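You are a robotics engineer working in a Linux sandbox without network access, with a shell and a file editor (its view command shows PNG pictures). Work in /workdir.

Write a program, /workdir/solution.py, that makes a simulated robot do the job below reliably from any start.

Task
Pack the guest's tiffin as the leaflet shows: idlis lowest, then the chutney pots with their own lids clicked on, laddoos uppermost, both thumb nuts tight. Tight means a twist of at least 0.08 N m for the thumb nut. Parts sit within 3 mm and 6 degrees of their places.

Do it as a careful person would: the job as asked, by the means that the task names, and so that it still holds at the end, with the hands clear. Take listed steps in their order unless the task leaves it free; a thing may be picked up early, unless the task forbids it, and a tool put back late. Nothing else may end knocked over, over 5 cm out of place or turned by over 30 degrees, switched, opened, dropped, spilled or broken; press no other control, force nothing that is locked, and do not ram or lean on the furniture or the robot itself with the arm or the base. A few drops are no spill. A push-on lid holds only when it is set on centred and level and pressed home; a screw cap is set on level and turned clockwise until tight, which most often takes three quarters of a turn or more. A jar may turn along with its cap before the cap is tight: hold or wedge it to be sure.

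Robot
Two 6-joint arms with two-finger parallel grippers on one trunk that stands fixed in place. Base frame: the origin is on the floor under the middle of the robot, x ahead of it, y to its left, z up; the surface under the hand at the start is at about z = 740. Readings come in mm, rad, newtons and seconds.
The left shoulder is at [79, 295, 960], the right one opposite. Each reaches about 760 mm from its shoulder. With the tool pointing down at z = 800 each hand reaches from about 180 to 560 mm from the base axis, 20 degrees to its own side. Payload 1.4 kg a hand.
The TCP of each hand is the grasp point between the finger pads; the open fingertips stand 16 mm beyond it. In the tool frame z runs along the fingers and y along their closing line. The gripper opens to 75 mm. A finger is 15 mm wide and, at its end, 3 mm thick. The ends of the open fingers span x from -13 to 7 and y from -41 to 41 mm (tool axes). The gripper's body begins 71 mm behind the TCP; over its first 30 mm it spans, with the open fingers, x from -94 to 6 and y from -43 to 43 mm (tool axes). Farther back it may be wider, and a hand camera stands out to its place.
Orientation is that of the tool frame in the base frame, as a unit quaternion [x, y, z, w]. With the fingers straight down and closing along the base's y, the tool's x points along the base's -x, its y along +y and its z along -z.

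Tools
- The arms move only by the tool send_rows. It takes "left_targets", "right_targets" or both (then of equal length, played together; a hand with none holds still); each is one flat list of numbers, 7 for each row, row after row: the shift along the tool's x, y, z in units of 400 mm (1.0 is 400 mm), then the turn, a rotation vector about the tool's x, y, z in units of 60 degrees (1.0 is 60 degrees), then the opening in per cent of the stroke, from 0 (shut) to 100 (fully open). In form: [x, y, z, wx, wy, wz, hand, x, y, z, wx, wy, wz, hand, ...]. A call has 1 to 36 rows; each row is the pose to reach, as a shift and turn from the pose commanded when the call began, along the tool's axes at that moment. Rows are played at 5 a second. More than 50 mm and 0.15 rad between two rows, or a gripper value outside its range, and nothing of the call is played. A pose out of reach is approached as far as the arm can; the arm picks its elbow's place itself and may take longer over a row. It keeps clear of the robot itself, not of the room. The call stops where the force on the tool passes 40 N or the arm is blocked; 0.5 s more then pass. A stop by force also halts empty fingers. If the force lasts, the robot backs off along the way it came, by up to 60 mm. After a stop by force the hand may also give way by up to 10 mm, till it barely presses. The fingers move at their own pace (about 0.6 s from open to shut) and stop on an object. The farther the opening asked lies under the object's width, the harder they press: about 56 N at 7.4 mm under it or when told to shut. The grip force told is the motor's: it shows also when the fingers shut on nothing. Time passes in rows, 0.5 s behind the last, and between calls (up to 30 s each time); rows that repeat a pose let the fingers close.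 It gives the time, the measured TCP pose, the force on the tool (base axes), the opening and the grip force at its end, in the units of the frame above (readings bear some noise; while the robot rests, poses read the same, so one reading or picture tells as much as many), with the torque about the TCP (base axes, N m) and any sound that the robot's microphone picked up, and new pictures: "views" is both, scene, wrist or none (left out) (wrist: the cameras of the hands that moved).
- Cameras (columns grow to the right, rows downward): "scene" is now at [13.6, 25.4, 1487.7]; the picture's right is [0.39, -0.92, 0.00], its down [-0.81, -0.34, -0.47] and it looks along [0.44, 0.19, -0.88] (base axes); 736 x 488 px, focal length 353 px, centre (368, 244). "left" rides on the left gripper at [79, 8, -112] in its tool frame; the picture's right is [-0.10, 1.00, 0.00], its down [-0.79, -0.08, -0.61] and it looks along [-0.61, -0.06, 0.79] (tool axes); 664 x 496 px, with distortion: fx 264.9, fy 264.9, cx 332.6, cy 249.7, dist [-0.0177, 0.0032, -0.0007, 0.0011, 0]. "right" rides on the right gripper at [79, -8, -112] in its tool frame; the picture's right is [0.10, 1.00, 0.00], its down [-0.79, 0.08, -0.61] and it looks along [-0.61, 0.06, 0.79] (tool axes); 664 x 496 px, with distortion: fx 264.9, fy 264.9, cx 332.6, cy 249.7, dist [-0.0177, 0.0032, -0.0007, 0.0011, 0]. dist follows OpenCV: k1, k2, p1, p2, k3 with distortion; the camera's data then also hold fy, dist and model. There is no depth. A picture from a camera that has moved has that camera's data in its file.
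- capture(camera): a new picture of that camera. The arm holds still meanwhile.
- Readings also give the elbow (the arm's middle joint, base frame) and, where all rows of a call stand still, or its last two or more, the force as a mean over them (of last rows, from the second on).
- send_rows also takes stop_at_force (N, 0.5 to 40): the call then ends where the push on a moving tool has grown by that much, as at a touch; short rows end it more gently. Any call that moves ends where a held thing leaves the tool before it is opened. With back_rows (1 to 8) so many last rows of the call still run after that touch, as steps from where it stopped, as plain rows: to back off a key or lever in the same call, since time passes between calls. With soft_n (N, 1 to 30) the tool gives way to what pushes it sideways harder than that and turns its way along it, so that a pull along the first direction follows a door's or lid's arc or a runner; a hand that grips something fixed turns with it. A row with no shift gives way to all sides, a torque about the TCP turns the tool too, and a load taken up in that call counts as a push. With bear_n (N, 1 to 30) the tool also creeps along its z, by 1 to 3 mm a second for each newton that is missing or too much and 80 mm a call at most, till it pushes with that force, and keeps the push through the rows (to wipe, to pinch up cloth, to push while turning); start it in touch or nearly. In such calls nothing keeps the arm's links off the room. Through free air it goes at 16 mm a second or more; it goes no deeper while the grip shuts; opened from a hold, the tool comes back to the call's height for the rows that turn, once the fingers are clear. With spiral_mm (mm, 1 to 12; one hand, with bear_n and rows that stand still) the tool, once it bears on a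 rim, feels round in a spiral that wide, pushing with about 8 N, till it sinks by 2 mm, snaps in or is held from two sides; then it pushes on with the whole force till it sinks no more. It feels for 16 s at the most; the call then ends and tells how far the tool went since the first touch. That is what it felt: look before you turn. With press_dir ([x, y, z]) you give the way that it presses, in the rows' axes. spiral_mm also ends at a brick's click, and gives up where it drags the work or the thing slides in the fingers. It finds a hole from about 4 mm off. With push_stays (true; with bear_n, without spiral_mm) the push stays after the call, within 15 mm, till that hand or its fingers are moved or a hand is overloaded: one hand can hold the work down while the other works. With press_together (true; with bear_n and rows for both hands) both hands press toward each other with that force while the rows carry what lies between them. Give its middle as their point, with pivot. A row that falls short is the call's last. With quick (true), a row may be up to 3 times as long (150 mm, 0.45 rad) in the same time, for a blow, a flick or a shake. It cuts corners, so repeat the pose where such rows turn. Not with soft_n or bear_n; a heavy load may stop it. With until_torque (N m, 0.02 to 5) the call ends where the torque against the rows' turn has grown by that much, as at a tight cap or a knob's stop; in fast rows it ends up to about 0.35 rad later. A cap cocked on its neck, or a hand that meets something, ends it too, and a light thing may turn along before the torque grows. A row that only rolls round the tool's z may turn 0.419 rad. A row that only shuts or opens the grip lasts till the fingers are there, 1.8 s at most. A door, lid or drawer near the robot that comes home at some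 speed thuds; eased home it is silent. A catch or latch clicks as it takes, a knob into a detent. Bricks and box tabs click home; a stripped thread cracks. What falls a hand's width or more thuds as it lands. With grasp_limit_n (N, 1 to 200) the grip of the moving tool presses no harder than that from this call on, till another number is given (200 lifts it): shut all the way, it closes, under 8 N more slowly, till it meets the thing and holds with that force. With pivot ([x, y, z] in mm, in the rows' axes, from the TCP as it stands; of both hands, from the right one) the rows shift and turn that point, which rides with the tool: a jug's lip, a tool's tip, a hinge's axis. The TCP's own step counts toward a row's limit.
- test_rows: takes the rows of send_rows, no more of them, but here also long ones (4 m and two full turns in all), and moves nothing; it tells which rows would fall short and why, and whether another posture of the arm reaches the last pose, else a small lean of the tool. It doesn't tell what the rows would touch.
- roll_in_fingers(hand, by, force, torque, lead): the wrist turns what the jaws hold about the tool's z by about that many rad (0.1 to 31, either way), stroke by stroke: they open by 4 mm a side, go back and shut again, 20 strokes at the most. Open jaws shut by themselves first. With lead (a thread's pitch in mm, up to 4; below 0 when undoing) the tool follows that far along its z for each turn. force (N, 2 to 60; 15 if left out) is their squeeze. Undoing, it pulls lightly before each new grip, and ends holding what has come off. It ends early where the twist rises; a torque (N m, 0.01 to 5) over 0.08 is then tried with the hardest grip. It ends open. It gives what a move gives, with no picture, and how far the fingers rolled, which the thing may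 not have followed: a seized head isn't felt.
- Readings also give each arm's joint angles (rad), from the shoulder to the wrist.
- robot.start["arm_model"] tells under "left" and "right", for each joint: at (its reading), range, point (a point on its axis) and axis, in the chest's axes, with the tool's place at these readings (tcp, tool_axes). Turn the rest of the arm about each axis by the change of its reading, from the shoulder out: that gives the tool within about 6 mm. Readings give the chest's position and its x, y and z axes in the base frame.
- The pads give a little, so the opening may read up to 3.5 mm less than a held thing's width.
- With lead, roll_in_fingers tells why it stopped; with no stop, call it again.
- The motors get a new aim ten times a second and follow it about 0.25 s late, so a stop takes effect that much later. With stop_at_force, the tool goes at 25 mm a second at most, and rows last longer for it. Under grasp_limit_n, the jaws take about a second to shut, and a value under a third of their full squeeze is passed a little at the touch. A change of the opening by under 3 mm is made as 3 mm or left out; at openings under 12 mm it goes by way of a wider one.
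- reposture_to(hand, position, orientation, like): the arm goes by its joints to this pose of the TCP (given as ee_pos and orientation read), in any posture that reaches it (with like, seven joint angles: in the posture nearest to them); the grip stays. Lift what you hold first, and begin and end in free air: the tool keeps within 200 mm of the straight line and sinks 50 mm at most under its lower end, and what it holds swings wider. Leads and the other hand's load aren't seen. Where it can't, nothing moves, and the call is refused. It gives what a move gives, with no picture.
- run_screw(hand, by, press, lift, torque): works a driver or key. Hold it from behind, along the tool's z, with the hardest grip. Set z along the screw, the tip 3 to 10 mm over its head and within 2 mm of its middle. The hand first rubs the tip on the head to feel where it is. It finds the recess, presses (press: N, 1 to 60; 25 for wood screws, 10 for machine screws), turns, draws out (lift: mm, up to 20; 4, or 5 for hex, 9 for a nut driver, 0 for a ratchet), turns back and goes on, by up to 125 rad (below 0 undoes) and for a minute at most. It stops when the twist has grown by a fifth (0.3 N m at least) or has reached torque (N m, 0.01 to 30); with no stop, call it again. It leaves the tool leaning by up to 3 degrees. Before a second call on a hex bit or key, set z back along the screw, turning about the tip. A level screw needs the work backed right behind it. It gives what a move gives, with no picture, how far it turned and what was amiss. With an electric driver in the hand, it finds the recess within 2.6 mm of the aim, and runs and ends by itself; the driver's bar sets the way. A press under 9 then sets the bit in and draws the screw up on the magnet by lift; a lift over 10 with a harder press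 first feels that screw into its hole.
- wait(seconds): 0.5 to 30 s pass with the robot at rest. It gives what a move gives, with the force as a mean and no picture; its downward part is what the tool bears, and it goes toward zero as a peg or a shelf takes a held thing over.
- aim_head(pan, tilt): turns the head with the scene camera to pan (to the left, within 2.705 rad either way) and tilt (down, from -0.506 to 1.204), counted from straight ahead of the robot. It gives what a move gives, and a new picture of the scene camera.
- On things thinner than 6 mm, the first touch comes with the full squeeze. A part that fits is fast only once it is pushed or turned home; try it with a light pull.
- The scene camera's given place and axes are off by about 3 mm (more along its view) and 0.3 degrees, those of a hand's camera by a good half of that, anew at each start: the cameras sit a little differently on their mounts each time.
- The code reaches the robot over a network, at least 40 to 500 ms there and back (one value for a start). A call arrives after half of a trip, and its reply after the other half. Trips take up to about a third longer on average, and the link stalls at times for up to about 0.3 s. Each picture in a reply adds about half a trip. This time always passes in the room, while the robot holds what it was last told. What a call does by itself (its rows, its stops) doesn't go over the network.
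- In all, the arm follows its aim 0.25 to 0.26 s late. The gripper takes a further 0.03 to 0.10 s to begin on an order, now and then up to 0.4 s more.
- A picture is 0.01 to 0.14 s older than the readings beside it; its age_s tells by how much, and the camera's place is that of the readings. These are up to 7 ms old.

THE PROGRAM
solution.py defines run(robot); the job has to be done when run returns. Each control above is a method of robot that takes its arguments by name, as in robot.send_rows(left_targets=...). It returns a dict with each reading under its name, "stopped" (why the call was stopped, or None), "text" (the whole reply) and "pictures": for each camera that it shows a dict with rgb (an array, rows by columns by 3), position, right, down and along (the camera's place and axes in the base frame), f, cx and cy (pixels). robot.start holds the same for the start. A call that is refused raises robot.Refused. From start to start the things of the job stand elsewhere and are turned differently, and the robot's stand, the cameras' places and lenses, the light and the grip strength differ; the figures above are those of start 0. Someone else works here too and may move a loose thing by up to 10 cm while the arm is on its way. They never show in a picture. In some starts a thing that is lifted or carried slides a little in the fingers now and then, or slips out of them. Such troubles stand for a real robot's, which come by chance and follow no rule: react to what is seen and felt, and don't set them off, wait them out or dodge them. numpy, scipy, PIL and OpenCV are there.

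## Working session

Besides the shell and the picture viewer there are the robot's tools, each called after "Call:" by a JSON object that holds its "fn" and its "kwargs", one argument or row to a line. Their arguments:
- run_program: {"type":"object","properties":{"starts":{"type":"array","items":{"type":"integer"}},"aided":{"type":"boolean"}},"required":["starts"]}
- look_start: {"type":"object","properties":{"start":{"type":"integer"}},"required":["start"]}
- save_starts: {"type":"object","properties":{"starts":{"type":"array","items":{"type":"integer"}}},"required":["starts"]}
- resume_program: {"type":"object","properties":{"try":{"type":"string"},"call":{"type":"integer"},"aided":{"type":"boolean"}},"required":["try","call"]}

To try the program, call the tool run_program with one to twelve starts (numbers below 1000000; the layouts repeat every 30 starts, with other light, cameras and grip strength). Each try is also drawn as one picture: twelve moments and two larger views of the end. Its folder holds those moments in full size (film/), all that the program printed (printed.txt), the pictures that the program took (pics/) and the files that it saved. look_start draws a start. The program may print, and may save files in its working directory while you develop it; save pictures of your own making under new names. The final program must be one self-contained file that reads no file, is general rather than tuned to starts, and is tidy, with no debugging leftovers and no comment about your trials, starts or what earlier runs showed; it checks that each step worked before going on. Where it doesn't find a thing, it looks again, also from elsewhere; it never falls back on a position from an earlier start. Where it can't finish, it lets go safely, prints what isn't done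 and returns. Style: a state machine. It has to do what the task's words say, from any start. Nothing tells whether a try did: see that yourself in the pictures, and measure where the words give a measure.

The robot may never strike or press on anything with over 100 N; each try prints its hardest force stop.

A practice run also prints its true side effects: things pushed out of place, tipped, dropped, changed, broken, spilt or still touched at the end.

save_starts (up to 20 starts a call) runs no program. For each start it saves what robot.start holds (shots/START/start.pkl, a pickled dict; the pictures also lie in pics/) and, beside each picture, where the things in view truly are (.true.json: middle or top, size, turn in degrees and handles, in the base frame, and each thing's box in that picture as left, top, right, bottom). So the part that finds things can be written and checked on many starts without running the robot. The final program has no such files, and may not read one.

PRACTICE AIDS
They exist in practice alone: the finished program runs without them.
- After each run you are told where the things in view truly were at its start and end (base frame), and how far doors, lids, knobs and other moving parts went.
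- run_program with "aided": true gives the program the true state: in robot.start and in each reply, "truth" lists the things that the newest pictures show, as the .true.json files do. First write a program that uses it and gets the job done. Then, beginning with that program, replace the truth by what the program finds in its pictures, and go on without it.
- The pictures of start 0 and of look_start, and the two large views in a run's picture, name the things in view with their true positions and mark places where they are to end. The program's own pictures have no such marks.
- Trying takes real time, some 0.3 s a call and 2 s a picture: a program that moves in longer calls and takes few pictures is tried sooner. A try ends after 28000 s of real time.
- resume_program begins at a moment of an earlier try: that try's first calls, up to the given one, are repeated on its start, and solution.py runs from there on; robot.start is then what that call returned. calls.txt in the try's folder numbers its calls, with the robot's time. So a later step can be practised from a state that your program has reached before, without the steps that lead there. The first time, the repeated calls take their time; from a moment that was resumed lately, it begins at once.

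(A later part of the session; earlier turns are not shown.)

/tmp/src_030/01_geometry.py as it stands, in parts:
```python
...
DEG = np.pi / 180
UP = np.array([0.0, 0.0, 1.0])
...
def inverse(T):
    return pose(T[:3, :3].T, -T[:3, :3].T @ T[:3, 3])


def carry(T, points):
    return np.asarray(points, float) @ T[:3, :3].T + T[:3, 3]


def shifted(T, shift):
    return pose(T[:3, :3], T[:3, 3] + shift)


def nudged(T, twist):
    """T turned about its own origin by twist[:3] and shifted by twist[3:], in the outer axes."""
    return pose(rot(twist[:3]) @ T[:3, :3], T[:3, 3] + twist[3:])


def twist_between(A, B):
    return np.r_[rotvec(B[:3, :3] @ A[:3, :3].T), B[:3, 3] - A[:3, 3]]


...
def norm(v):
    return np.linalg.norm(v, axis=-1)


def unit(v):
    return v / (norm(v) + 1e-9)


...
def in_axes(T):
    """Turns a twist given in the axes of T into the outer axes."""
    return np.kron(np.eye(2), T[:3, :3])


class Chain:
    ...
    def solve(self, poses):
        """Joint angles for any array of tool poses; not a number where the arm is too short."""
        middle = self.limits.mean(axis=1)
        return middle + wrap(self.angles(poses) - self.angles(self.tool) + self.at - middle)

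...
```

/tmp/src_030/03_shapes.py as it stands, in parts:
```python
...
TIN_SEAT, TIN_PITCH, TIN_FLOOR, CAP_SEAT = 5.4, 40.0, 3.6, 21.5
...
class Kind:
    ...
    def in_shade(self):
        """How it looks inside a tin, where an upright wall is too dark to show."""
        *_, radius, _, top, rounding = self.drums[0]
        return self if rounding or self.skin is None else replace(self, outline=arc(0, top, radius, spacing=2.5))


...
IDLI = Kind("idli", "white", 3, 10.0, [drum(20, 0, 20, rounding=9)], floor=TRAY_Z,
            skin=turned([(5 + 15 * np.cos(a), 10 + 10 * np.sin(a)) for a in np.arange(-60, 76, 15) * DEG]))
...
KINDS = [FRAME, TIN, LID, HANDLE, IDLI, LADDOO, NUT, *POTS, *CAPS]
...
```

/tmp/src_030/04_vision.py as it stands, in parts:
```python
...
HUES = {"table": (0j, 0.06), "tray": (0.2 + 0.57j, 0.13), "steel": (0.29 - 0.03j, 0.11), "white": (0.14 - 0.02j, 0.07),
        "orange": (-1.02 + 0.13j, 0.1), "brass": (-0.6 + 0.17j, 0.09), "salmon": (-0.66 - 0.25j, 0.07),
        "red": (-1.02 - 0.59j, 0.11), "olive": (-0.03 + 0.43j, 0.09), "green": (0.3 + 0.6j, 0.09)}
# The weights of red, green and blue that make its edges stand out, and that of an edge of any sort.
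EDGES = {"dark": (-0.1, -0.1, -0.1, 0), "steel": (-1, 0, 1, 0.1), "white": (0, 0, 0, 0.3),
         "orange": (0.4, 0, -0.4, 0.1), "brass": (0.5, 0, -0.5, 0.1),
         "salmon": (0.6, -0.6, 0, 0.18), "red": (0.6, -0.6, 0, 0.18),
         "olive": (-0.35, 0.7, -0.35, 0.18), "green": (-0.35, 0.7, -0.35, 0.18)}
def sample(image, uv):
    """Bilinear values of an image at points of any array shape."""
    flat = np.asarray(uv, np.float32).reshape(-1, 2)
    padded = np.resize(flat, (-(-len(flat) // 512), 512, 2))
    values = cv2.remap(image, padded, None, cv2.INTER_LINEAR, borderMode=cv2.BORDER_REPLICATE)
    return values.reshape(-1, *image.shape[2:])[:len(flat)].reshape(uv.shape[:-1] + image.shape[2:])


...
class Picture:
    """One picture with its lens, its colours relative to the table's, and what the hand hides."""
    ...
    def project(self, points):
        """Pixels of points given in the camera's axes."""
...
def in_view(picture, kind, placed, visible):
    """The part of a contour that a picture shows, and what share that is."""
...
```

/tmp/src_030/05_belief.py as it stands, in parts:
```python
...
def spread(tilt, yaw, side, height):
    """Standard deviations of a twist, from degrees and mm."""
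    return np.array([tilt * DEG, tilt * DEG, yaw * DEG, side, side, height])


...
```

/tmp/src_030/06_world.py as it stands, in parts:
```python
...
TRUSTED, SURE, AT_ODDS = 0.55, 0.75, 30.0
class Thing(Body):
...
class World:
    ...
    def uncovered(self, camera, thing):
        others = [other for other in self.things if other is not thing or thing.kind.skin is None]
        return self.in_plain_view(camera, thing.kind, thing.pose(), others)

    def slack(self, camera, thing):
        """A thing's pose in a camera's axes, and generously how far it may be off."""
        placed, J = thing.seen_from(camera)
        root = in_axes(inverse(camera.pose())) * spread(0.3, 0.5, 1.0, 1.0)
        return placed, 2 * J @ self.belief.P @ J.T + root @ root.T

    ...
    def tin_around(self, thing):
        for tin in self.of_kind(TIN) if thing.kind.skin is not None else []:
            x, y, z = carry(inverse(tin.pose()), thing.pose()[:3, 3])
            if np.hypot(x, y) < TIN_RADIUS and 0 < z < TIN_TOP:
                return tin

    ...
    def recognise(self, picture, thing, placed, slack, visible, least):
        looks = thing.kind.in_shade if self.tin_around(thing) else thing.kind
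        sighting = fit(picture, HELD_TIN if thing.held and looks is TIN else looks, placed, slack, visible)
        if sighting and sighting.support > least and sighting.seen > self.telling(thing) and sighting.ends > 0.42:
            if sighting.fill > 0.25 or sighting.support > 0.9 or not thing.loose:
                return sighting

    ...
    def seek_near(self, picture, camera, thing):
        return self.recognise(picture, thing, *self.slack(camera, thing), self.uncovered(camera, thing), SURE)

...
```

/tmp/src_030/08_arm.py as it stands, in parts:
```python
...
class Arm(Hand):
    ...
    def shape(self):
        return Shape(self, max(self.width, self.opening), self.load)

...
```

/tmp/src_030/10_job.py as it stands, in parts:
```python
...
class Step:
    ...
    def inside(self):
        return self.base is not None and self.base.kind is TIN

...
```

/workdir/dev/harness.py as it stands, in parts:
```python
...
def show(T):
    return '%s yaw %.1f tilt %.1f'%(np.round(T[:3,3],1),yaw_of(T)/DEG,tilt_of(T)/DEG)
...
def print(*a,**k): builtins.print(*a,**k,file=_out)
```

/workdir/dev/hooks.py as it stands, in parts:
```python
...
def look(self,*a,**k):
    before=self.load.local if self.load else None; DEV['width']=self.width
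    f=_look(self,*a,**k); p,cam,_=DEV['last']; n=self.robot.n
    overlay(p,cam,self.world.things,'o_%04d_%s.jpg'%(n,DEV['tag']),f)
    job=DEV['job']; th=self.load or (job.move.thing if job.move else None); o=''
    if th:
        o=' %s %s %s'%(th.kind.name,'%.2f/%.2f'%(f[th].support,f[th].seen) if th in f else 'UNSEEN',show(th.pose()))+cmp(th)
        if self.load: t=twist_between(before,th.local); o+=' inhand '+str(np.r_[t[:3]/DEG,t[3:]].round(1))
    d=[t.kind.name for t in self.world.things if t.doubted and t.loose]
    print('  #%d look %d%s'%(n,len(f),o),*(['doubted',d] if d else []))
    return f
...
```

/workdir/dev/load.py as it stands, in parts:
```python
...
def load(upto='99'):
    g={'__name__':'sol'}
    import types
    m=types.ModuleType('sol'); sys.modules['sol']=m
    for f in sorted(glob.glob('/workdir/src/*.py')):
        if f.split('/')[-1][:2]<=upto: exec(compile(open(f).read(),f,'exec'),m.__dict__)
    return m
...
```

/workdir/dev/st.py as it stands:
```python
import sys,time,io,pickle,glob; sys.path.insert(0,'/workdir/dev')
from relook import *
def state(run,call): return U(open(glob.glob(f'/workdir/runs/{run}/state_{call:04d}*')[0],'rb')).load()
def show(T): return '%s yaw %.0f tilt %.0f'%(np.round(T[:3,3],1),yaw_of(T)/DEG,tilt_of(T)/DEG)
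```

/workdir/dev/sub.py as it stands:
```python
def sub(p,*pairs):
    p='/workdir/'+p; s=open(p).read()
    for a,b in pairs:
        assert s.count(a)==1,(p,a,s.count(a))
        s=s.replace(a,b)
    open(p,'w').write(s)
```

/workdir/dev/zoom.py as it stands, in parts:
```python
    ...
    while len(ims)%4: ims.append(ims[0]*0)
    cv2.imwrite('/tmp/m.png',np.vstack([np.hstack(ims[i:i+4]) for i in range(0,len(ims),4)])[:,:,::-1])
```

```bash
cd /workdir/dev; cat > jd.py <<'EOF'
from st import *
KN={k.name:k for k in KINDS}
class O:
    hides=Thing.hides
    def __init__(s,k,T): s.kind,s.T=KN[k],T
    def pose(s): return s.T
V=[v for f in ('29','30') for v in pickle.load(open(f'/tmp/j{f}.pkl','rb'))]
C=[]
for v in V:
    p=Picture(v['d'],v['white']); p.hidden=v['hidden']; v['p']=p
    Ts=[v['tin']@pose(np.eye(3),[*xy,TIN_FLOOR]) for xy in v['xy']]
    for i,T in enumerate(Ts):
        way=v['lens'][:3,3]-T[:3,3]; sl=np.arccos(way[2]/norm(way))/DEG
        c=dict(v=v,p=p,lens=v['lens'],T=T,Z=inverse(v['lens'])@T,slant=sl,dist=norm(way),others=v['others']+[('idli',U_) for j,U_ in enumerate(Ts) if j!=i],xy=v['xy'][i],run=v['run'],n=v['n'],k=len(Ts))
        os_=[O(*o) for o in c['others']]
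        c['vis']=lambda P,os_=os_,c=c: ~np.any([np.zeros(len(P),bool)]+[o.hides(c['lens'][:3,3],carry(c['lens'],P)) for o in os_],axis=0)
        c['seen']=in_view(p,IDLI,c['Z'],c['vis'])[3]
        if sl<17 and c['seen']>0.75: C.append(c)
def trial(c,looks,off,fitter=None,sigma=2.0):
    true=c['Z']; Rc=c['lens'][:3,:3].T; A=in_axes(inverse(c['lens']))
    root=A*spread(0.3,0.5,sigma,0.5); slack=root@root.T; r2=A*spread(0.3,0.5,1,1)
    guess=shifted(true,Rc@off); s=(fitter or fit)(c['p'],looks,guess,2*slack+r2@r2.T,c['vis'])
    if not s: return [np.nan]*2+[0,0]
    H=s.root; mis=s.pull-H@twist_between(s.placed,guess); t=slack@H.T@np.linalg.solve(H@slack@H.T+np.eye(len(H)),mis)
    e=Rc.T@(nudged(guess,t)[:3,3]-true[:3,3]); u=unit((c['T']-c['v']['tin'])[:3,3]*[1,1,0])
    return [e@u,e@np.cross(UP,u),s.support,s.seen]
OFF=np.c_[np.random.default_rng(0).normal(0,1.5,(len(C),2)),np.zeros(len(C))]
def report(name,A,least=TRUSTED):
    B=np.array(A,float); ok=B[:,2]>least; e=norm(B[ok,:2])
    print('%-10s n%d ok%.2f sup%.2f mean(%+.2f %+.2f) sd(%.2f %.2f) rms%.2f >1.5:%d >2:%d >3:%d'%(name,len(B),ok.mean(),np.median(B[:,2]),*B[ok,:2].mean(0),*B[ok,:2].std(0),np.sqrt((e**2).mean()),(e>1.5).sum(),(e>2).sum(),(e>3).sum()),flush=True); return B
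def patch(c,z=10.,R=30,s=0.5):
    g=np.arange(-R,R+.1,s); u=unit((c['T']-c['v']['tin'])[:3,3]*[1,1,0]); w=np.cross(UP,u)
    P=c['T'][:3,3]+z*UP+g[None,:,None]*u+g[:,None,None]*w
    return sample(c['p'].colours,c['p'].project(carry(inverse(c['lens']),P)))
EOF
cat > /tmp/t.py <<'EOF'
import sys; sys.path.insert(0,'/workdir/dev')
from jd import *
print(len(V),len(C),np.percentile([c['dist'] for c in C],[5,50,95]),np.percentile([c['slant'] for c in C],[5,50,95]))
report('old',[trial(c,IDLI,o) for c,o in zip(C,OFF)])
rows=[]
for k in (1,2,3):
    P=np.array([patch(c) for c in C if c['k']==k]); L=P.mean(-1); L=L/L[:,50:70,50:70].mean((1,2))[:,None,None]; B=(P[...,2]-P[...,0])/(P.mean(-1)+3); B=B-B[:,50:70,50:70].mean((1,2))[:,None,None]
    ims=[L.mean(0)*200,L.std(0)*1000,B.mean(0)*1000+60,B.std(0)*4000]
    ims=[cv2.cvtColor(cv2.resize(np.clip(i,0,255).astype(np.uint8),None,fx=2.5,fy=2.5),cv2.COLOR_GRAY2BGR) for i in ims]
    for i in ims:
        for a in np.arange(0,6.28,0.2): cv2.circle(i,(int(151+100*np.cos(a)),int(151+100*np.sin(a))),1,(0,0,255),-1)
    rows.append(np.hstack(ims))
    print(k,len(P)); print(' in ',L.mean(0)[60,60:0:-4].round(2),'\n out',L.mean(0)[60,60::4].round(2),'\n side',L.mean(0)[60::4,60].round(2)); print(' in ',B.mean(0)[60,60:0:-4].round(2),'\n out',B.mean(0)[60,60::4].round(2),'\n side',B.mean(0)[60::4,60].round(2))
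cv2.imwrite('/tmp/m.png',np.vstack(rows))
EOF
export OMP_NUM_THREADS=1; python3 /tmp/t.py
```

```text
193 334 [198.48 233.56 345.88] [ 4.13  6.22 11.9 ]
old        n334 ok0.89 sup0.73 mean(+0.20 -0.05) sd(1.13 0.91) rms1.46 >1.5:62 >2:40 >3:15
1 33
 in  [1.01 1.06 1.09 1.13 1.15 1.15 1.14 1.12 1.1  1.01 0.78 0.66 0.76 0.84 0.88] 
 out [1.01 0.95 0.89 0.85 0.77 0.66 0.55 0.47 0.4  0.36 0.44 0.58 0.63 0.64 0.67 0.72] 
 side [1.01 1.01 1.01 1.   0.98 0.89 0.79 0.74 0.65 0.47 0.46 0.59 0.7  0.76 0.78 0.77]
 in  [-0.   -0.   -0.   -0.   -0.   -0.   -0.   -0.   -0.01 -0.    0.05  0.12  0.12  0.12  0.12] 
 out [-0.    0.    0.    0.01  0.01  0.    0.01  0.02  0.02  0.03  0.08  0.08  0.02  0.01  0.04 -0.  ] 
 side [-0.   -0.   -0.    0.   -0.    0.01  0.01  0.02  0.01  0.04  0.08  0.1   0.1   0.1   0.1   0.1 ]
2 121
 in  [1.01 1.05 1.08 1.11 1.13 1.13 1.13 1.13 1.09 0.97 0.7  0.6  0.67 0.73 0.74] 
 out [1.01 0.96 0.91 0.86 0.8  0.7  0.57 0.48 0.41 0.37 0.37 0.46 0.54 0.6  0.68 0.76] 
 side [1.01 1.01 1.   0.98 0.96 0.9  0.83 0.78 0.72 0.59 0.49 0.54 0.61 0.66 0.67 0.65]
 in  [-0.   -0.   -0.   -0.   -0.   -0.   -0.   -0.   -0.01 -0.    0.05  0.11  0.11  0.11  0.11] 
 out [-0.    0.    0.    0.01  0.01  0.01  0.02  0.02  0.03  0.04  0.06  0.05  0.02  0.02  0.04  0.02] 
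 side [-0.   -0.   -0.   -0.   -0.   -0.    0.    0.    0.01  0.02  0.07  0.1   0.1   0.1   0.1   0.1 ]
3 180
 in  [1.   1.06 1.09 1.12 1.15 1.15 1.15 1.13 1.09 0.95 0.65 0.53 0.59 0.62 0.6 ] 
 out [1.   0.95 0.9  0.85 0.79 0.7  0.57 0.47 0.41 0.36 0.37 0.45 0.55 0.62 0.71 0.76] 
 side [1.   1.   0.99 0.98 0.95 0.89 0.82 0.78 0.72 0.6  0.5  0.58 0.67 0.73 0.75 0.73]
 in  [-0.   -0.   -0.   -0.   -0.   -0.   -0.01 -0.01 -0.01 -0.01  0.03  0.08  0.08  0.08  0.08] 
 out [-0.    0.    0.    0.01  0.01  0.01  0.01  0.02  0.02  0.04  0.06  0.07  0.03  0.03  0.03  0.03] 
 side [-0.    0.    0.    0.    0.    0.    0.01  0.01  0.01  0.02  0.07  0.09  0.09  0.09  0.09  0.09]
```

View /tmp/m.png

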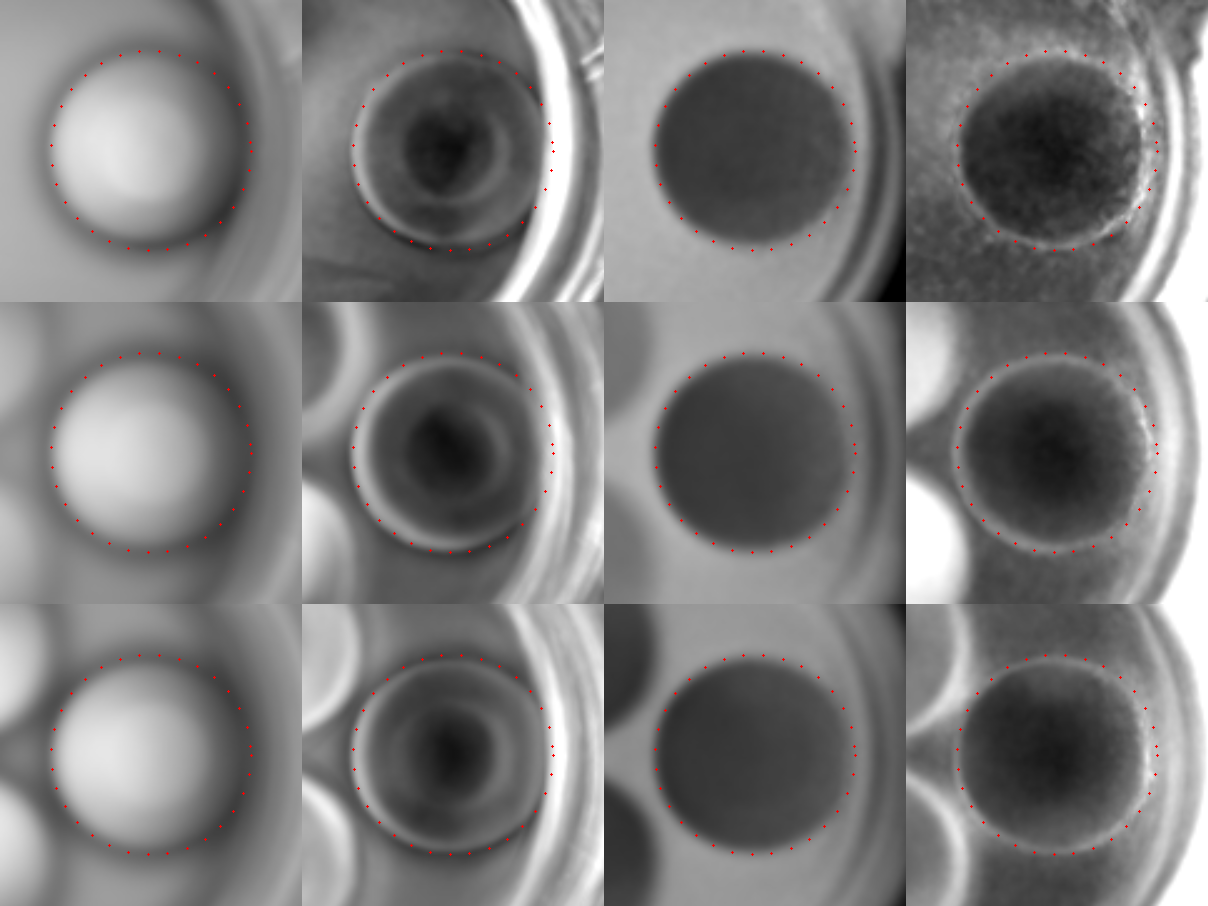

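```bash
cd /workdir/dev; cat > /tmp/t.py <<'EOF'
import sys; sys.path.insert(0,'/workdir/dev')
from jd import *
_c=sol.contrast
def contrast(colour,inside,outside):
    if not colour.startswith('iv'): return _c(colour,inside,outside)
    a,b=inside.mean(-1)+3,outside.mean(-1)+3
    d=(outside[...,2]-outside[...,0])/b-(inside[...,2]-inside[...,0])/a
    g,s,u=map(float,colour[2:].split(','))
    return d*(g+(a+b)/2)+s*(a-b)+u*norm(inside-outside)
sol.contrast=contrast
ks=sys.argv[1:]
for k in ks:
    sol.HUES[k]=HUES['white']; L=replace(IDLI,colour=k); report(k,[trial(c,L,o) for c,o in zip(C,OFF)])
EOF
export OMP_NUM_THREADS=1; python3 /tmp/t.py iv40,0,0.1 iv40,0,0 iv40,0.1,0 & python3 /tmp/t.py iv40,0.2,0 iv0,0.1,0 iv80,0.1,0; wait
```

```text
iv40,0,0.1 n334 ok0.94 sup0.79 mean(-0.26 +0.02) sd(0.71 0.69) rms1.02 >1.5:31 >2:8 >3:1
iv40,0,0   n334 ok0.94 sup0.77 mean(-0.46 +0.03) sd(0.65 0.64) rms1.02 >1.5:31 >2:5 >3:0
iv40,0.1,0 n334 ok0.93 sup0.79 mean(-0.43 +0.01) sd(0.67 0.65) rms1.03 >1.5:34 >2:6 >3:0bash: 12941 Killed                     python3 /tmp/t.py iv40,0.2,0 iv0,0.1,0 iv80,0.1,0
```

```bash
cd /workdir/dev; cat > /tmp/t.py <<'EOF'
import sys; sys.path.insert(0,'/workdir/dev')
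from jd import *
s=0.25; R=32
g=np.arange(-R,R+.1,s); rr=np.hypot(g[None],g[:,None])
def region(P,r0,w,kl,mask=None):
    L=P.mean(-1)+3; B=(P[...,2]-P[...,0])/L+kl*np.log(L)
    gg=np.arange(-26,26.1,s); r=np.hypot(gg[None],gg[:,None]); K=(r-r0)/w*np.exp(-.5*((r-r0)/w)**2); K[K>0]/=K[K>0].sum(); K[K<0]/=-K[K<0].sum()
    S=cv2.matchTemplate(B.astype(np.float32),K.astype(np.float32),cv2.TM_CCORR); iy,ix=np.unravel_index(S.argmax(),S.shape)
    return [(ix-S.shape[1]//2)*s,(iy-S.shape[0]//2)*s,1,S.max()]
Ps=[patch(c,R=R,s=s) for c in C]
for r0,w,kl in ((19.5,1,0),(19.5,1.5,0),(19.5,2,0),(19,1.5,0),(20,1.5,0),(19.5,1.5,-0.03),(19.5,1.5,-0.06),(19.5,1.0,-0.06),(19.5,1.5,0.03)):
    B=report('%s %s %s'%(r0,w,kl),[region(P,r0,w,kl) for P in Ps])
B=np.array([region(P,19.5,1.5,0) for P in Ps]); print(np.percentile(B[:,3],[0,5,50,95]))
import collections
by=collections.defaultdict(list)
for c,b in zip(C,B): by[c['run']].append(b)
for k,b in by.items(): b=np.array(b); print(k,len(b),b[:,:2].mean(0),b[:,:2].std(0),b[:,3].mean().round(3))
EOF
export OMP_NUM_THREADS=1; python3 /tmp/t.py
```

```text
19.5 1 0   n334 ok1.00 sup1.00 mean(-0.68 +0.02) sd(0.81 0.69) rms1.26 >1.5:76 >2:23 >3:3
19.5 1.5 0 n334 ok1.00 sup1.00 mean(-0.70 +0.02) sd(0.88 0.70) rms1.32 >1.5:78 >2:29 >3:5
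19.5 2 0   n334 ok1.00 sup1.00 mean(-0.72 +0.03) sd(0.90 0.68) rms1.34 >1.5:81 >2:34 >3:5
19 1.5 0   n334 ok1.00 sup1.00 mean(-0.90 +0.02) sd(0.83 0.73) rms1.42 >1.5:110 >2:44 >3:1
20 1.5 0   n334 ok1.00 sup1.00 mean(-0.49 +0.02) sd(1.00 0.65) rms1.29 >1.5:59 >2:25 >3:5
19.5 1.5 -0.03 n334 ok1.00 sup1.00 mean(-0.69 +0.00) sd(0.94 0.71) rms1.37 >1.5:86 >2:34 >3:5
19.5 1.5 -0.06 n334 ok1.00 sup1.00 mean(-0.73 -0.01) sd(0.98 0.73) rms1.42 >1.5:87 >2:43 >3:8
19.5 1.0 -0.06 n334 ok1.00 sup1.00 mean(-0.70 +0.00) sd(0.87 0.73) rms1.33 >1.5:84 >2:35 >3:3
19.5 1.5 0.03 n334 ok1.00 sup1.00 mean(-0.64 +0.03) sd(0.86 0.66) rms1.26 >1.5:71 >2:23 >3:5
[0.03 0.04 0.07 0.1 ]
029_start62 5 [-0.55  0.3 ] [1.23 0.46] 0.074
029_start64 3 [-1.75  0.58] [0.   0.62] 0.071
029_start65 7 [-1.61  0.25] [0.61 0.48] 0.087
029_start69 3 [-0.5 -0.5] [1.24 0.94] 0.085
029_start73 4 [-1.62 -0.69] [0.54 0.45] 0.08
029_start76 3 [-2.42  0.  ] [0.77 0.82] 0.079
029_start77 14 [-1.62 -0.2 ] [1.28 0.72] 0.067
029_start78 5 [-1.7  -0.45] [0.73 0.71] 0.092
029_start84 8 [-1.78  0.03] [1.25 0.79] 0.065
029_start85 6 [-1.83 -0.5 ] [0.67 0.5 ] 0.077
029_start87 14 [-0.91 -0.14] [0.7  0.39] 0.071
029_start88 3 [-1.83  0.42] [0.51 0.62] 0.077
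030_start100 16 [-0.42  0.14] [0.46 0.61] 0.077
030_start101 10 [-0.7  -0.17] [0.46 0.77] 0.064
030_start102 15 [-0.68 -0.08] [0.43 0.57] 0.085
030_start104 27 [-0.54  0.01] [0.73 0.74] 0.069
030_start105 18 [-0.85  0.12] [0.67 0.9 ] 0.064
030_start109 24 [-0.56  0.28] [0.31 0.25] 0.072
030_start90 28 [0.08 0.34] [0.49 0.97] 0.058
030_start91 34 [-0.54  0.09] [0.66 0.76] 0.075
030_start93 22 [-0.3  -0.11] [0.83 0.48] 0.057
030_start96 21 [-0.37 -0.02] [0.73 0.57] 0.08
030_start97 18 [-0.39 -0.26] [0.85 0.64] 0.066
030_start98 26 [-0.71  0.07] [0.6  0.37] 0.07
```

```bash
cd /workdir/dev; cat > /tmp/t.py <<'EOF'
import sys; sys.path.insert(0,'/workdir/dev')
from jd import *
C[:]=[c for c in C if c['run'][:3]=='030']
_c=sol.contrast
def contrast(colour,inside,outside):
    if not colour.startswith('iv'): return _c(colour,inside,outside)
    a,b=inside.mean(-1)+3,outside.mean(-1)+3
    d=(outside[...,2]-outside[...,0])/b-(inside[...,2]-inside[...,0])/a
    g,s,u=map(float,colour[2:].split(','))
    return d*(g+(a+b)/2)+s*(a-b)+u*norm(inside-outside)
sol.contrast=contrast
report('old',[trial(c,IDLI,o) for c,o in zip(C,OFF)])
for k in ['iv40,0,0.1','iv40,0,0','iv80,0,0.05']:
    sol.HUES[k]=HUES['white']; L=replace(IDLI,colour=k); report(k,[trial(c,L,o) for c,o in zip(C,OFF)])
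for g,k,pl in ((1.5,0.03,0),(1.5,0.05,0),(1.5,0.07,0),(1.5,0.1,0),(2,0.05,0),(1.5,0.05,0.1)):
    n='l%s,%s,%s'%(g,k,pl); sol.HUES[n]=HUES['white']; sol.EDGES[n]=(g*(1+k),g*k,g*(k-1),pl); L=replace(IDLI,colour=n); report(n,[trial(c,L,o) for c,o in zip(C,OFF)])
EOF
export OMP_NUM_THREADS=1; time python3 /tmp/t.py
```

```text
old        n259 ok0.86 sup0.71 mean(+0.30 +0.00) sd(1.27 1.01) rms1.65 >1.5:61 >2:40 >3:17
iv40,0,0.1 n259 ok0.93 sup0.81 mean(-0.17 +0.07) sd(0.66 0.74) rms1.01 >1.5:23 >2:5 >3:0
iv40,0,0   n259 ok0.92 sup0.77 mean(-0.32 +0.08) sd(0.60 0.64) rms0.94 >1.5:16 >2:1 >3:0
iv80,0,0.05 n259 ok0.97 sup0.81 mean(-0.25 +0.08) sd(0.61 0.68) rms0.95 >1.5:15 >2:3 >3:0
l1.5,0.03,0 n259 ok0.41 sup0.52 mean(-0.22 +0.04) sd(0.54 0.57) rms0.82 >1.5:4 >2:0 >3:0
l1.5,0.05,0 n259 ok0.62 sup0.60 mean(-0.11 +0.03) sd(0.61 0.60) rms0.86 >1.5:6 >2:2 >3:0
l1.5,0.07,0 n259 ok0.71 sup0.69 mean(-0.18 +0.07) sd(0.58 0.65) rms0.89 >1.5:8 >2:1 >3:0
l1.5,0.1,0 n259 ok0.76 sup0.77 mean(-0.20 +0.03) sd(0.61 0.69) rms0.94 >1.5:13 >2:3 >3:0
l2,0.05,0  n259 ok0.84 sup0.69 mean(-0.10 +0.11) sd(0.65 0.59) rms0.89 >1.5:12 >2:3 >3:0
l1.5,0.05,0.1 n259 ok0.73 sup0.69 mean(-0.07 +0.05) sd(0.79 0.69) rms1.05 >1.5:18 >2:8 >3:2
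real	0m48.288s
user	0m47.227s
sys	0m1.036s
```

```bash
cd /workdir/dev; cat > /tmp/t.py <<'EOF'
import sys; sys.path.insert(0,'/workdir/dev')
from jd import *
C[:]=[c for c in C if c['run'][:3]=='030']
_c=sol.contrast
def contrast(colour,inside,outside):
    if not colour.startswith('iv'): return _c(colour,inside,outside)
    a,b=inside.mean(-1)+3,outside.mean(-1)+3
    d=(outside[...,2]-outside[...,0])/b-(inside[...,2]-inside[...,0])/a
    g,s,u=map(float,colour[2:].split(','))
    return d*(g+(a+b)/2)+s*(a-b)+u*norm(inside-outside)
sol.contrast=contrast
E=[]
for c in C:
    if c['k']<3:
        T=c['v']['tin']@pose(np.eye(3),[0,26,TIN_FLOOR]); E.append(dict(c,T=T,Z=inverse(c['lens'])@T))
def test(n):
    sol.HUES[n]=HUES['white']; L=replace(IDLI,colour=n); report(n,[trial(c,L,o) for c,o in zip(C,OFF)]); report('  far',[trial(c,L,2*o) for c,o in zip(C,OFF)])
    print('   empty support',np.percentile([trial(c,L,o)[2] for c,o in zip(E,OFF)],[50,90,99,100]))
test('iv80,0,0.05'); test('iv80,0,0')
for g,k,pl in ((3,0.05,0),(3,0.07,0),(4,0.05,0),(3,0.035,0)):
    n='l%s,%s,%s'%(g,k,pl); sol.EDGES[n]=(g*(1+k),g*k,g*(k-1),pl); test(n)
EOF
export OMP_NUM_THREADS=1; time python3 /tmp/t.py
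```

```text
iv80,0,0.05 n259 ok0.97 sup0.81 mean(-0.25 +0.08) sd(0.61 0.68) rms0.95 >1.5:15 >2:3 >3:0
  far      n259 ok0.97 sup0.81 mean(-0.25 +0.08) sd(0.61 0.68) rms0.95 >1.5:16 >2:2 >3:0
   empty support [0.   0.23 0.31 0.33]
iv80,0,0   n259 ok0.96 sup0.81 mean(-0.32 +0.07) sd(0.60 0.66) rms0.95 >1.5:14 >2:1 >3:0
  far      n259 ok0.96 sup0.81 mean(-0.32 +0.07) sd(0.60 0.66) rms0.95 >1.5:15 >2:1 >3:0
   empty support [0.   0.   0.28 0.31]
l3,0.05,0  n259 ok0.94 sup0.73 mean(-0.07 +0.10) sd(0.64 0.61) rms0.90 >1.5:15 >2:2 >3:0
  far      n259 ok0.94 sup0.73 mean(-0.07 +0.10) sd(0.64 0.60) rms0.89 >1.5:17 >2:3 >3:0
   empty support [0.   0.27 0.39 0.4 ]
l3,0.07,0  n259 ok0.91 sup0.77 mean(-0.13 +0.08) sd(0.62 0.68) rms0.93 >1.5:15 >2:4 >3:0
  far      n259 ok0.92 sup0.77 mean(-0.12 +0.07) sd(0.64 0.67) rms0.94 >1.5:14 >2:5 >3:0
   empty support [0.   0.27 0.37 0.42]
l4,0.05,0  n259 ok0.95 sup0.75 mean(-0.06 +0.12) sd(0.66 0.62) rms0.91 >1.5:13 >2:3 >3:0
  far      n259 ok0.95 sup0.75 mean(-0.07 +0.12) sd(0.65 0.61) rms0.90 >1.5:14 >2:4 >3:0
   empty support [0.   0.36 0.45 0.5 ]
l3,0.035,0 n259 ok0.93 sup0.71 mean(-0.06 +0.11) sd(0.65 0.60) rms0.90 >1.5:10 >2:4 >3:0
  far      n259 ok0.93 sup0.71 mean(-0.05 +0.10) sd(0.67 0.61) rms0.91 >1.5:12 >2:4 >3:0
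   empty support [0.   0.25 0.37 0.38]
real	0m57.867s
user	0m55.719s
sys	0m1.792s
```

```bash
cd /workdir/dev; cat > /tmp/e.py <<'EOF'
import sys; sys.path.insert(0,'/workdir/dev')
from sub import sub
sub('src/03_shapes.py',
('''        """How it looks inside a tin, where an upright wall is too dark to show."""
        *_, radius, _, top, rounding = self.drums[0]
''','''        """How it looks inside a tin, where an upright wall is too dark to show, and white shows only by its hue."""
        *_, radius, _, top, rounding = self.drums[0]
        if self.colour == "white":
            return replace(self, colour="ivory")
'''))
sub('src/04_vision.py',
('''"red": (-1.02 - 0.59j, 0.11), "olive": (-0.03 + 0.43j, 0.09), "green": (0.3 + 0.6j, 0.09)}''',
 '''"red": (-1.02 - 0.59j, 0.11), "olive": (-0.03 + 0.43j, 0.09), "green": (0.3 + 0.6j, 0.09),
        "ivory": (0.14 - 0.02j, 0.07)}'''),
('''"white": (0, 0, 0, 0.3),
''','''"white": (0, 0, 0, 0.3), "ivory": (3.7, 0.18, -3.34, 0),
'''))
sub('src/06_world.py',
('''        return self.recognise(picture, thing, *self.slack(camera, thing), self.uncovered(camera, thing), SURE)''',
'''        least = TRUSTED if thing.kind is IDLI and self.tin_around(thing) else SURE
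        return self.recognise(picture, thing, *self.slack(camera, thing), self.uncovered(camera, thing), least)'''))
EOF
cd /workdir; python3 /tmp/e.py; cat dev/load.py | head -40; sed -n 100,150p runs/030_start105/out.txt
```

```text
import glob,pickle,sys
import numpy as np
np.set_printoptions(precision=2,suppress=True,linewidth=170)
def load(upto='99'):
    g={'__name__':'sol'}
    import types
    m=types.ModuleType('sol'); sys.modules['sol']=m
    for f in sorted(glob.glob('/workdir/src/*.py')):
        if f.split('/')[-1][:2]<=upto: exec(compile(open(f).read(),f,'exec'),m.__dict__)
    return m
def readT(r,s):
    from scipy.spatial.transform import Rotation
    T=np.eye(4); T[:3,:3]=Rotation.from_quat(r[s+'_orientation']).as_matrix(); T[:3,3]=r[s+'_ee_pos']; return T
class Lazy(dict):
    def __getitem__(self,k):
        import cv2
        v=dict.__getitem__(self,k)
        if k!='rgb' or isinstance(v,np.ndarray): return v
        return cv2.imdecode(np.frombuffer(v,np.uint8),1) if isinstance(v,bytes) else cv2.imread('/workdir/runs/%s/%s'%(self['run'],v))
def log(run):
    import cv2
    L=pickle.load(open(f'/workdir/runs/{run}/log.pkl','rb'))
    for n,k,r in L:
        for k,p in r.get('pictures',{}).items(): r['pictures'][k]=Lazy(p,run=run)
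    return L
  #133 look 7 idli 1.00/1.00 [ 529.7 -329.7  744.1] yaw 0.5 tilt 0.0 | truth [ 528. -331.  754.] yaw -99 tilt 0 z [744.0, 764.0]
  #135 look 6 idli 1.00/1.00 [ 529.7 -329.7  744.1] yaw 0.4 tilt 0.0 | truth [ 528. -331.  754.] yaw -99 tilt 0 z [744.0, 764.0]
    settle 0.9 -> 0.9 (0)
    settle 1.9 -> 0.4 (1)
    #138 fingers 0.0 -> 37.9  F 5.4
  #141 look 4 idli 1.00/0.62 [ 527.2 -329.4  756.2] yaw 0.4 tilt 1.0 | truth [ 526. -332.  766.] yaw -99 tilt 0 z [756.0, 776.0] inhand [ 0.4 -0.9 -0.  -0.5  0.1 -0.1]
#141 == put_in step 2 idli
  #143 look 8 idli 0.80/0.62 [323.4 -30.9 923.6] yaw 34.7 tilt 2.8 | truth [323. -32. 933.] yaw -65 tilt 4 z [921.0, 945.0] inhand [-0.4 -0.5 -0.  -0.2  0.2 -0.1]
  #145 look 7 idli 0.63/0.62 [321.5 -28.8 848. ] yaw 34.5 tilt 3.4 | truth [321. -31. 858.] yaw -65 tilt 5 z [846.0, 871.0] inhand [ 0.1 -0.4  0.  -0.1 -0.1  0.3]
  #147 look 6 idli 0.72/0.60 [321.6 -29.6 799.1] yaw 34.3 tilt 3.2 | truth [321. -31. 809.] yaw -65 tilt 6 z [796.0, 821.0] inhand [-0.8 -0.5  0.  -0.2  0.2 -0.3]
  #149 look 5 idli UNSEEN [322.6 -30.4 761.9] yaw 34.6 tilt 4.1 | truth [322. -32. 772.] yaw -65 tilt 6 z [759.0, 785.0] inhand [-0. -0. -0.  0. -0. -0.]
    settle 1.1 -> 0.4 (1)
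  #151 look 5 idli UNSEEN [322.  -31.1 761.1] yaw 34.6 tilt 4.1 | truth [321. -33. 771.] yaw -65 tilt 6 z [758.0, 784.0] inhand [-0. -0.  0. -0. -0. -0.]
    settle 0.6 -> 0.6 (0)
    #154 fingers 44.0 -> 43.9  F 0.1
#155 == check step 2 idli
  #156 look 5 idli UNSEEN [322.6 -30.3 749. ] yaw 89.7 tilt 0.3 | truth [323. -33. 759.] yaw -65 tilt 0 z [749.0, 769.0]
  #159 look 6 idli 0.67/1.00 [324.1 -30.1 748.8] yaw 89.6 tilt 0.3 | truth [323. -33. 759.] yaw -65 tilt 0 z [749.0, 769.0]
   RESULT idli [-20.3 -14.    3.5] yaw -0.0 tilt 0.0 off [ 2.2 -1.  -0.1]
  #162 look 9 idli UNSEEN [324.1 -30.1 748.7] yaw 89.6 tilt 0.3 | truth [323. -33. 759.] yaw -65 tilt 0 z [749.0, 769.0]
  #164 look 8 idli 0.67/1.00 [323.8 -30.5 748.5] yaw 89.2 tilt 0.3 | truth [323. -33. 759.] yaw -65 tilt 0 z [749.0, 769.0]
   RESULT idli [-20.7 -13.6   3.4] yaw 0.0 tilt 0.0 off [ 1.8 -0.6 -0.2]
#164 == choose step 3 idli
   plan right idli [ 542.1 -250.6  744. ] yaw 0.7 tilt 0.0 pitch 39 to [430. 210. 740.] yaw 0.0 tilt 0.0 14.3s
#164 == fetch step 3 idli
    #165 fingers 52.0 -> 51.9  F 0.1
  #167 look 7 idli 1.00/1.00 [ 542.  -250.6  743.9] yaw 0.6 tilt 0.1 | truth [ 540. -252.  754.] yaw -99 tilt 0 z [744.0, 764.0]
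  #169 look 8 idli 0.81/1.00 [ 541.9 -250.6  743.9] yaw 0.5 tilt 0.1 | truth [ 540. -252.  754.] yaw -99 tilt 0 z [744.0, 764.0]
    settle 2.7 -> 1.2 (1)
    settle 2.1 -> 1.2 (1)
    #173 fingers 0.0 -> 37.9  F 5.7
  #176 look 6 idli 0.73/0.69 [ 539.7 -250.1  756.2] yaw 0.9 tilt 0.8 | truth [ 539. -252.  766.] yaw -99 tilt 1 z [755.0, 776.0] inhand [-0.6 -0.   0.   0.1  0.2 -0.7]
#176 == set_aside step 3 idli
  #178 look 1 idli 0.61/0.69 [430.5 211.8 775.3] yaw 40.5 tilt 0.9 | truth [431. 210. 785.] yaw -59 tilt 0 z [775.0, 795.0] inhand [-0.4 -0.3  0.   0.2  0.1  0.4]
  #180 look 1 idli 0.61/0.69 [429.7 210.4 755.8] yaw 40.1 tilt 0.7 | truth [430. 209. 765.] yaw -60 tilt 0 z [755.0, 775.0] inhand [ 0.3 -0.3  0.   0.1  0.  -0.5]
    settle 1.2 -> 1.2 (0)
    #183 fingers 52.0 -> 51.9  F 0.1
  #185 look 1 idli 0.62/1.00 [431.3 211.6 740. ] yaw 40.0 tilt 0.0 | truth [430. 209. 750.] yaw -60 tilt 0 z [740.0, 760.0]
#185 == choose step 3 idli
   plan left idli [431.3 211.6 740. ] yaw 40.0 tilt 0.0 pitch 0 to [323.6  12.6 748.6] yaw 89.1 tilt 0.3 6.7s
#185 == fetch step 3 idli
    #187 fingers 52.0 -> 52.5  F 0.0
  #189 look 2 idli 1.00/1.00 [430.8 212.  739.9] yaw 40.0 tilt 0.0 | truth [430. 209. 750.] yaw -60 tilt 0 z [740.0, 760.0]
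  #191 look 2 idli 0.88/1.00 [430.7 212.1 739.9] yaw 40.0 tilt 0.0 | truth [430. 209. 750.] yaw -60 tilt 0 z [740.0, 760.0]
    settle 0.7 -> 0.7 (0)
    settle 1.6 -> 0.6 (1)
    #194 fingers 0.0 -> 37.9  F 5.6
  #197 look 2 idli 0.87/0.62 [429.7 212.8 752.7] yaw 39.9 tilt 0.5 | truth [429. 210. 763.] yaw -60 tilt 0 z [753.0, 773.0] inhand [ 0.2 -0.7 -0.  -0.6 -0.2 -0.1]
#197 == put_in step 3 idli
  #200 look 15 idli 0.90/0.62 [323.7  13.3 923.4] yaw -145.5 tilt 1.0 | truth [324.  12. 933.] yaw 115 tilt 1 z [923.0, 944.0] inhand [-0.  -1.2  0.  -0.3  0.1  0.1]
  #202 look 12 idli UNSEEN [322.   10.5 846.9] yaw -145.8 tilt 0.7 | truth [321.   9. 857.] yaw 114 tilt 2 z [846.0, 868.0] inhand [ 0. -0.  0. -0.  0. -0.]
```

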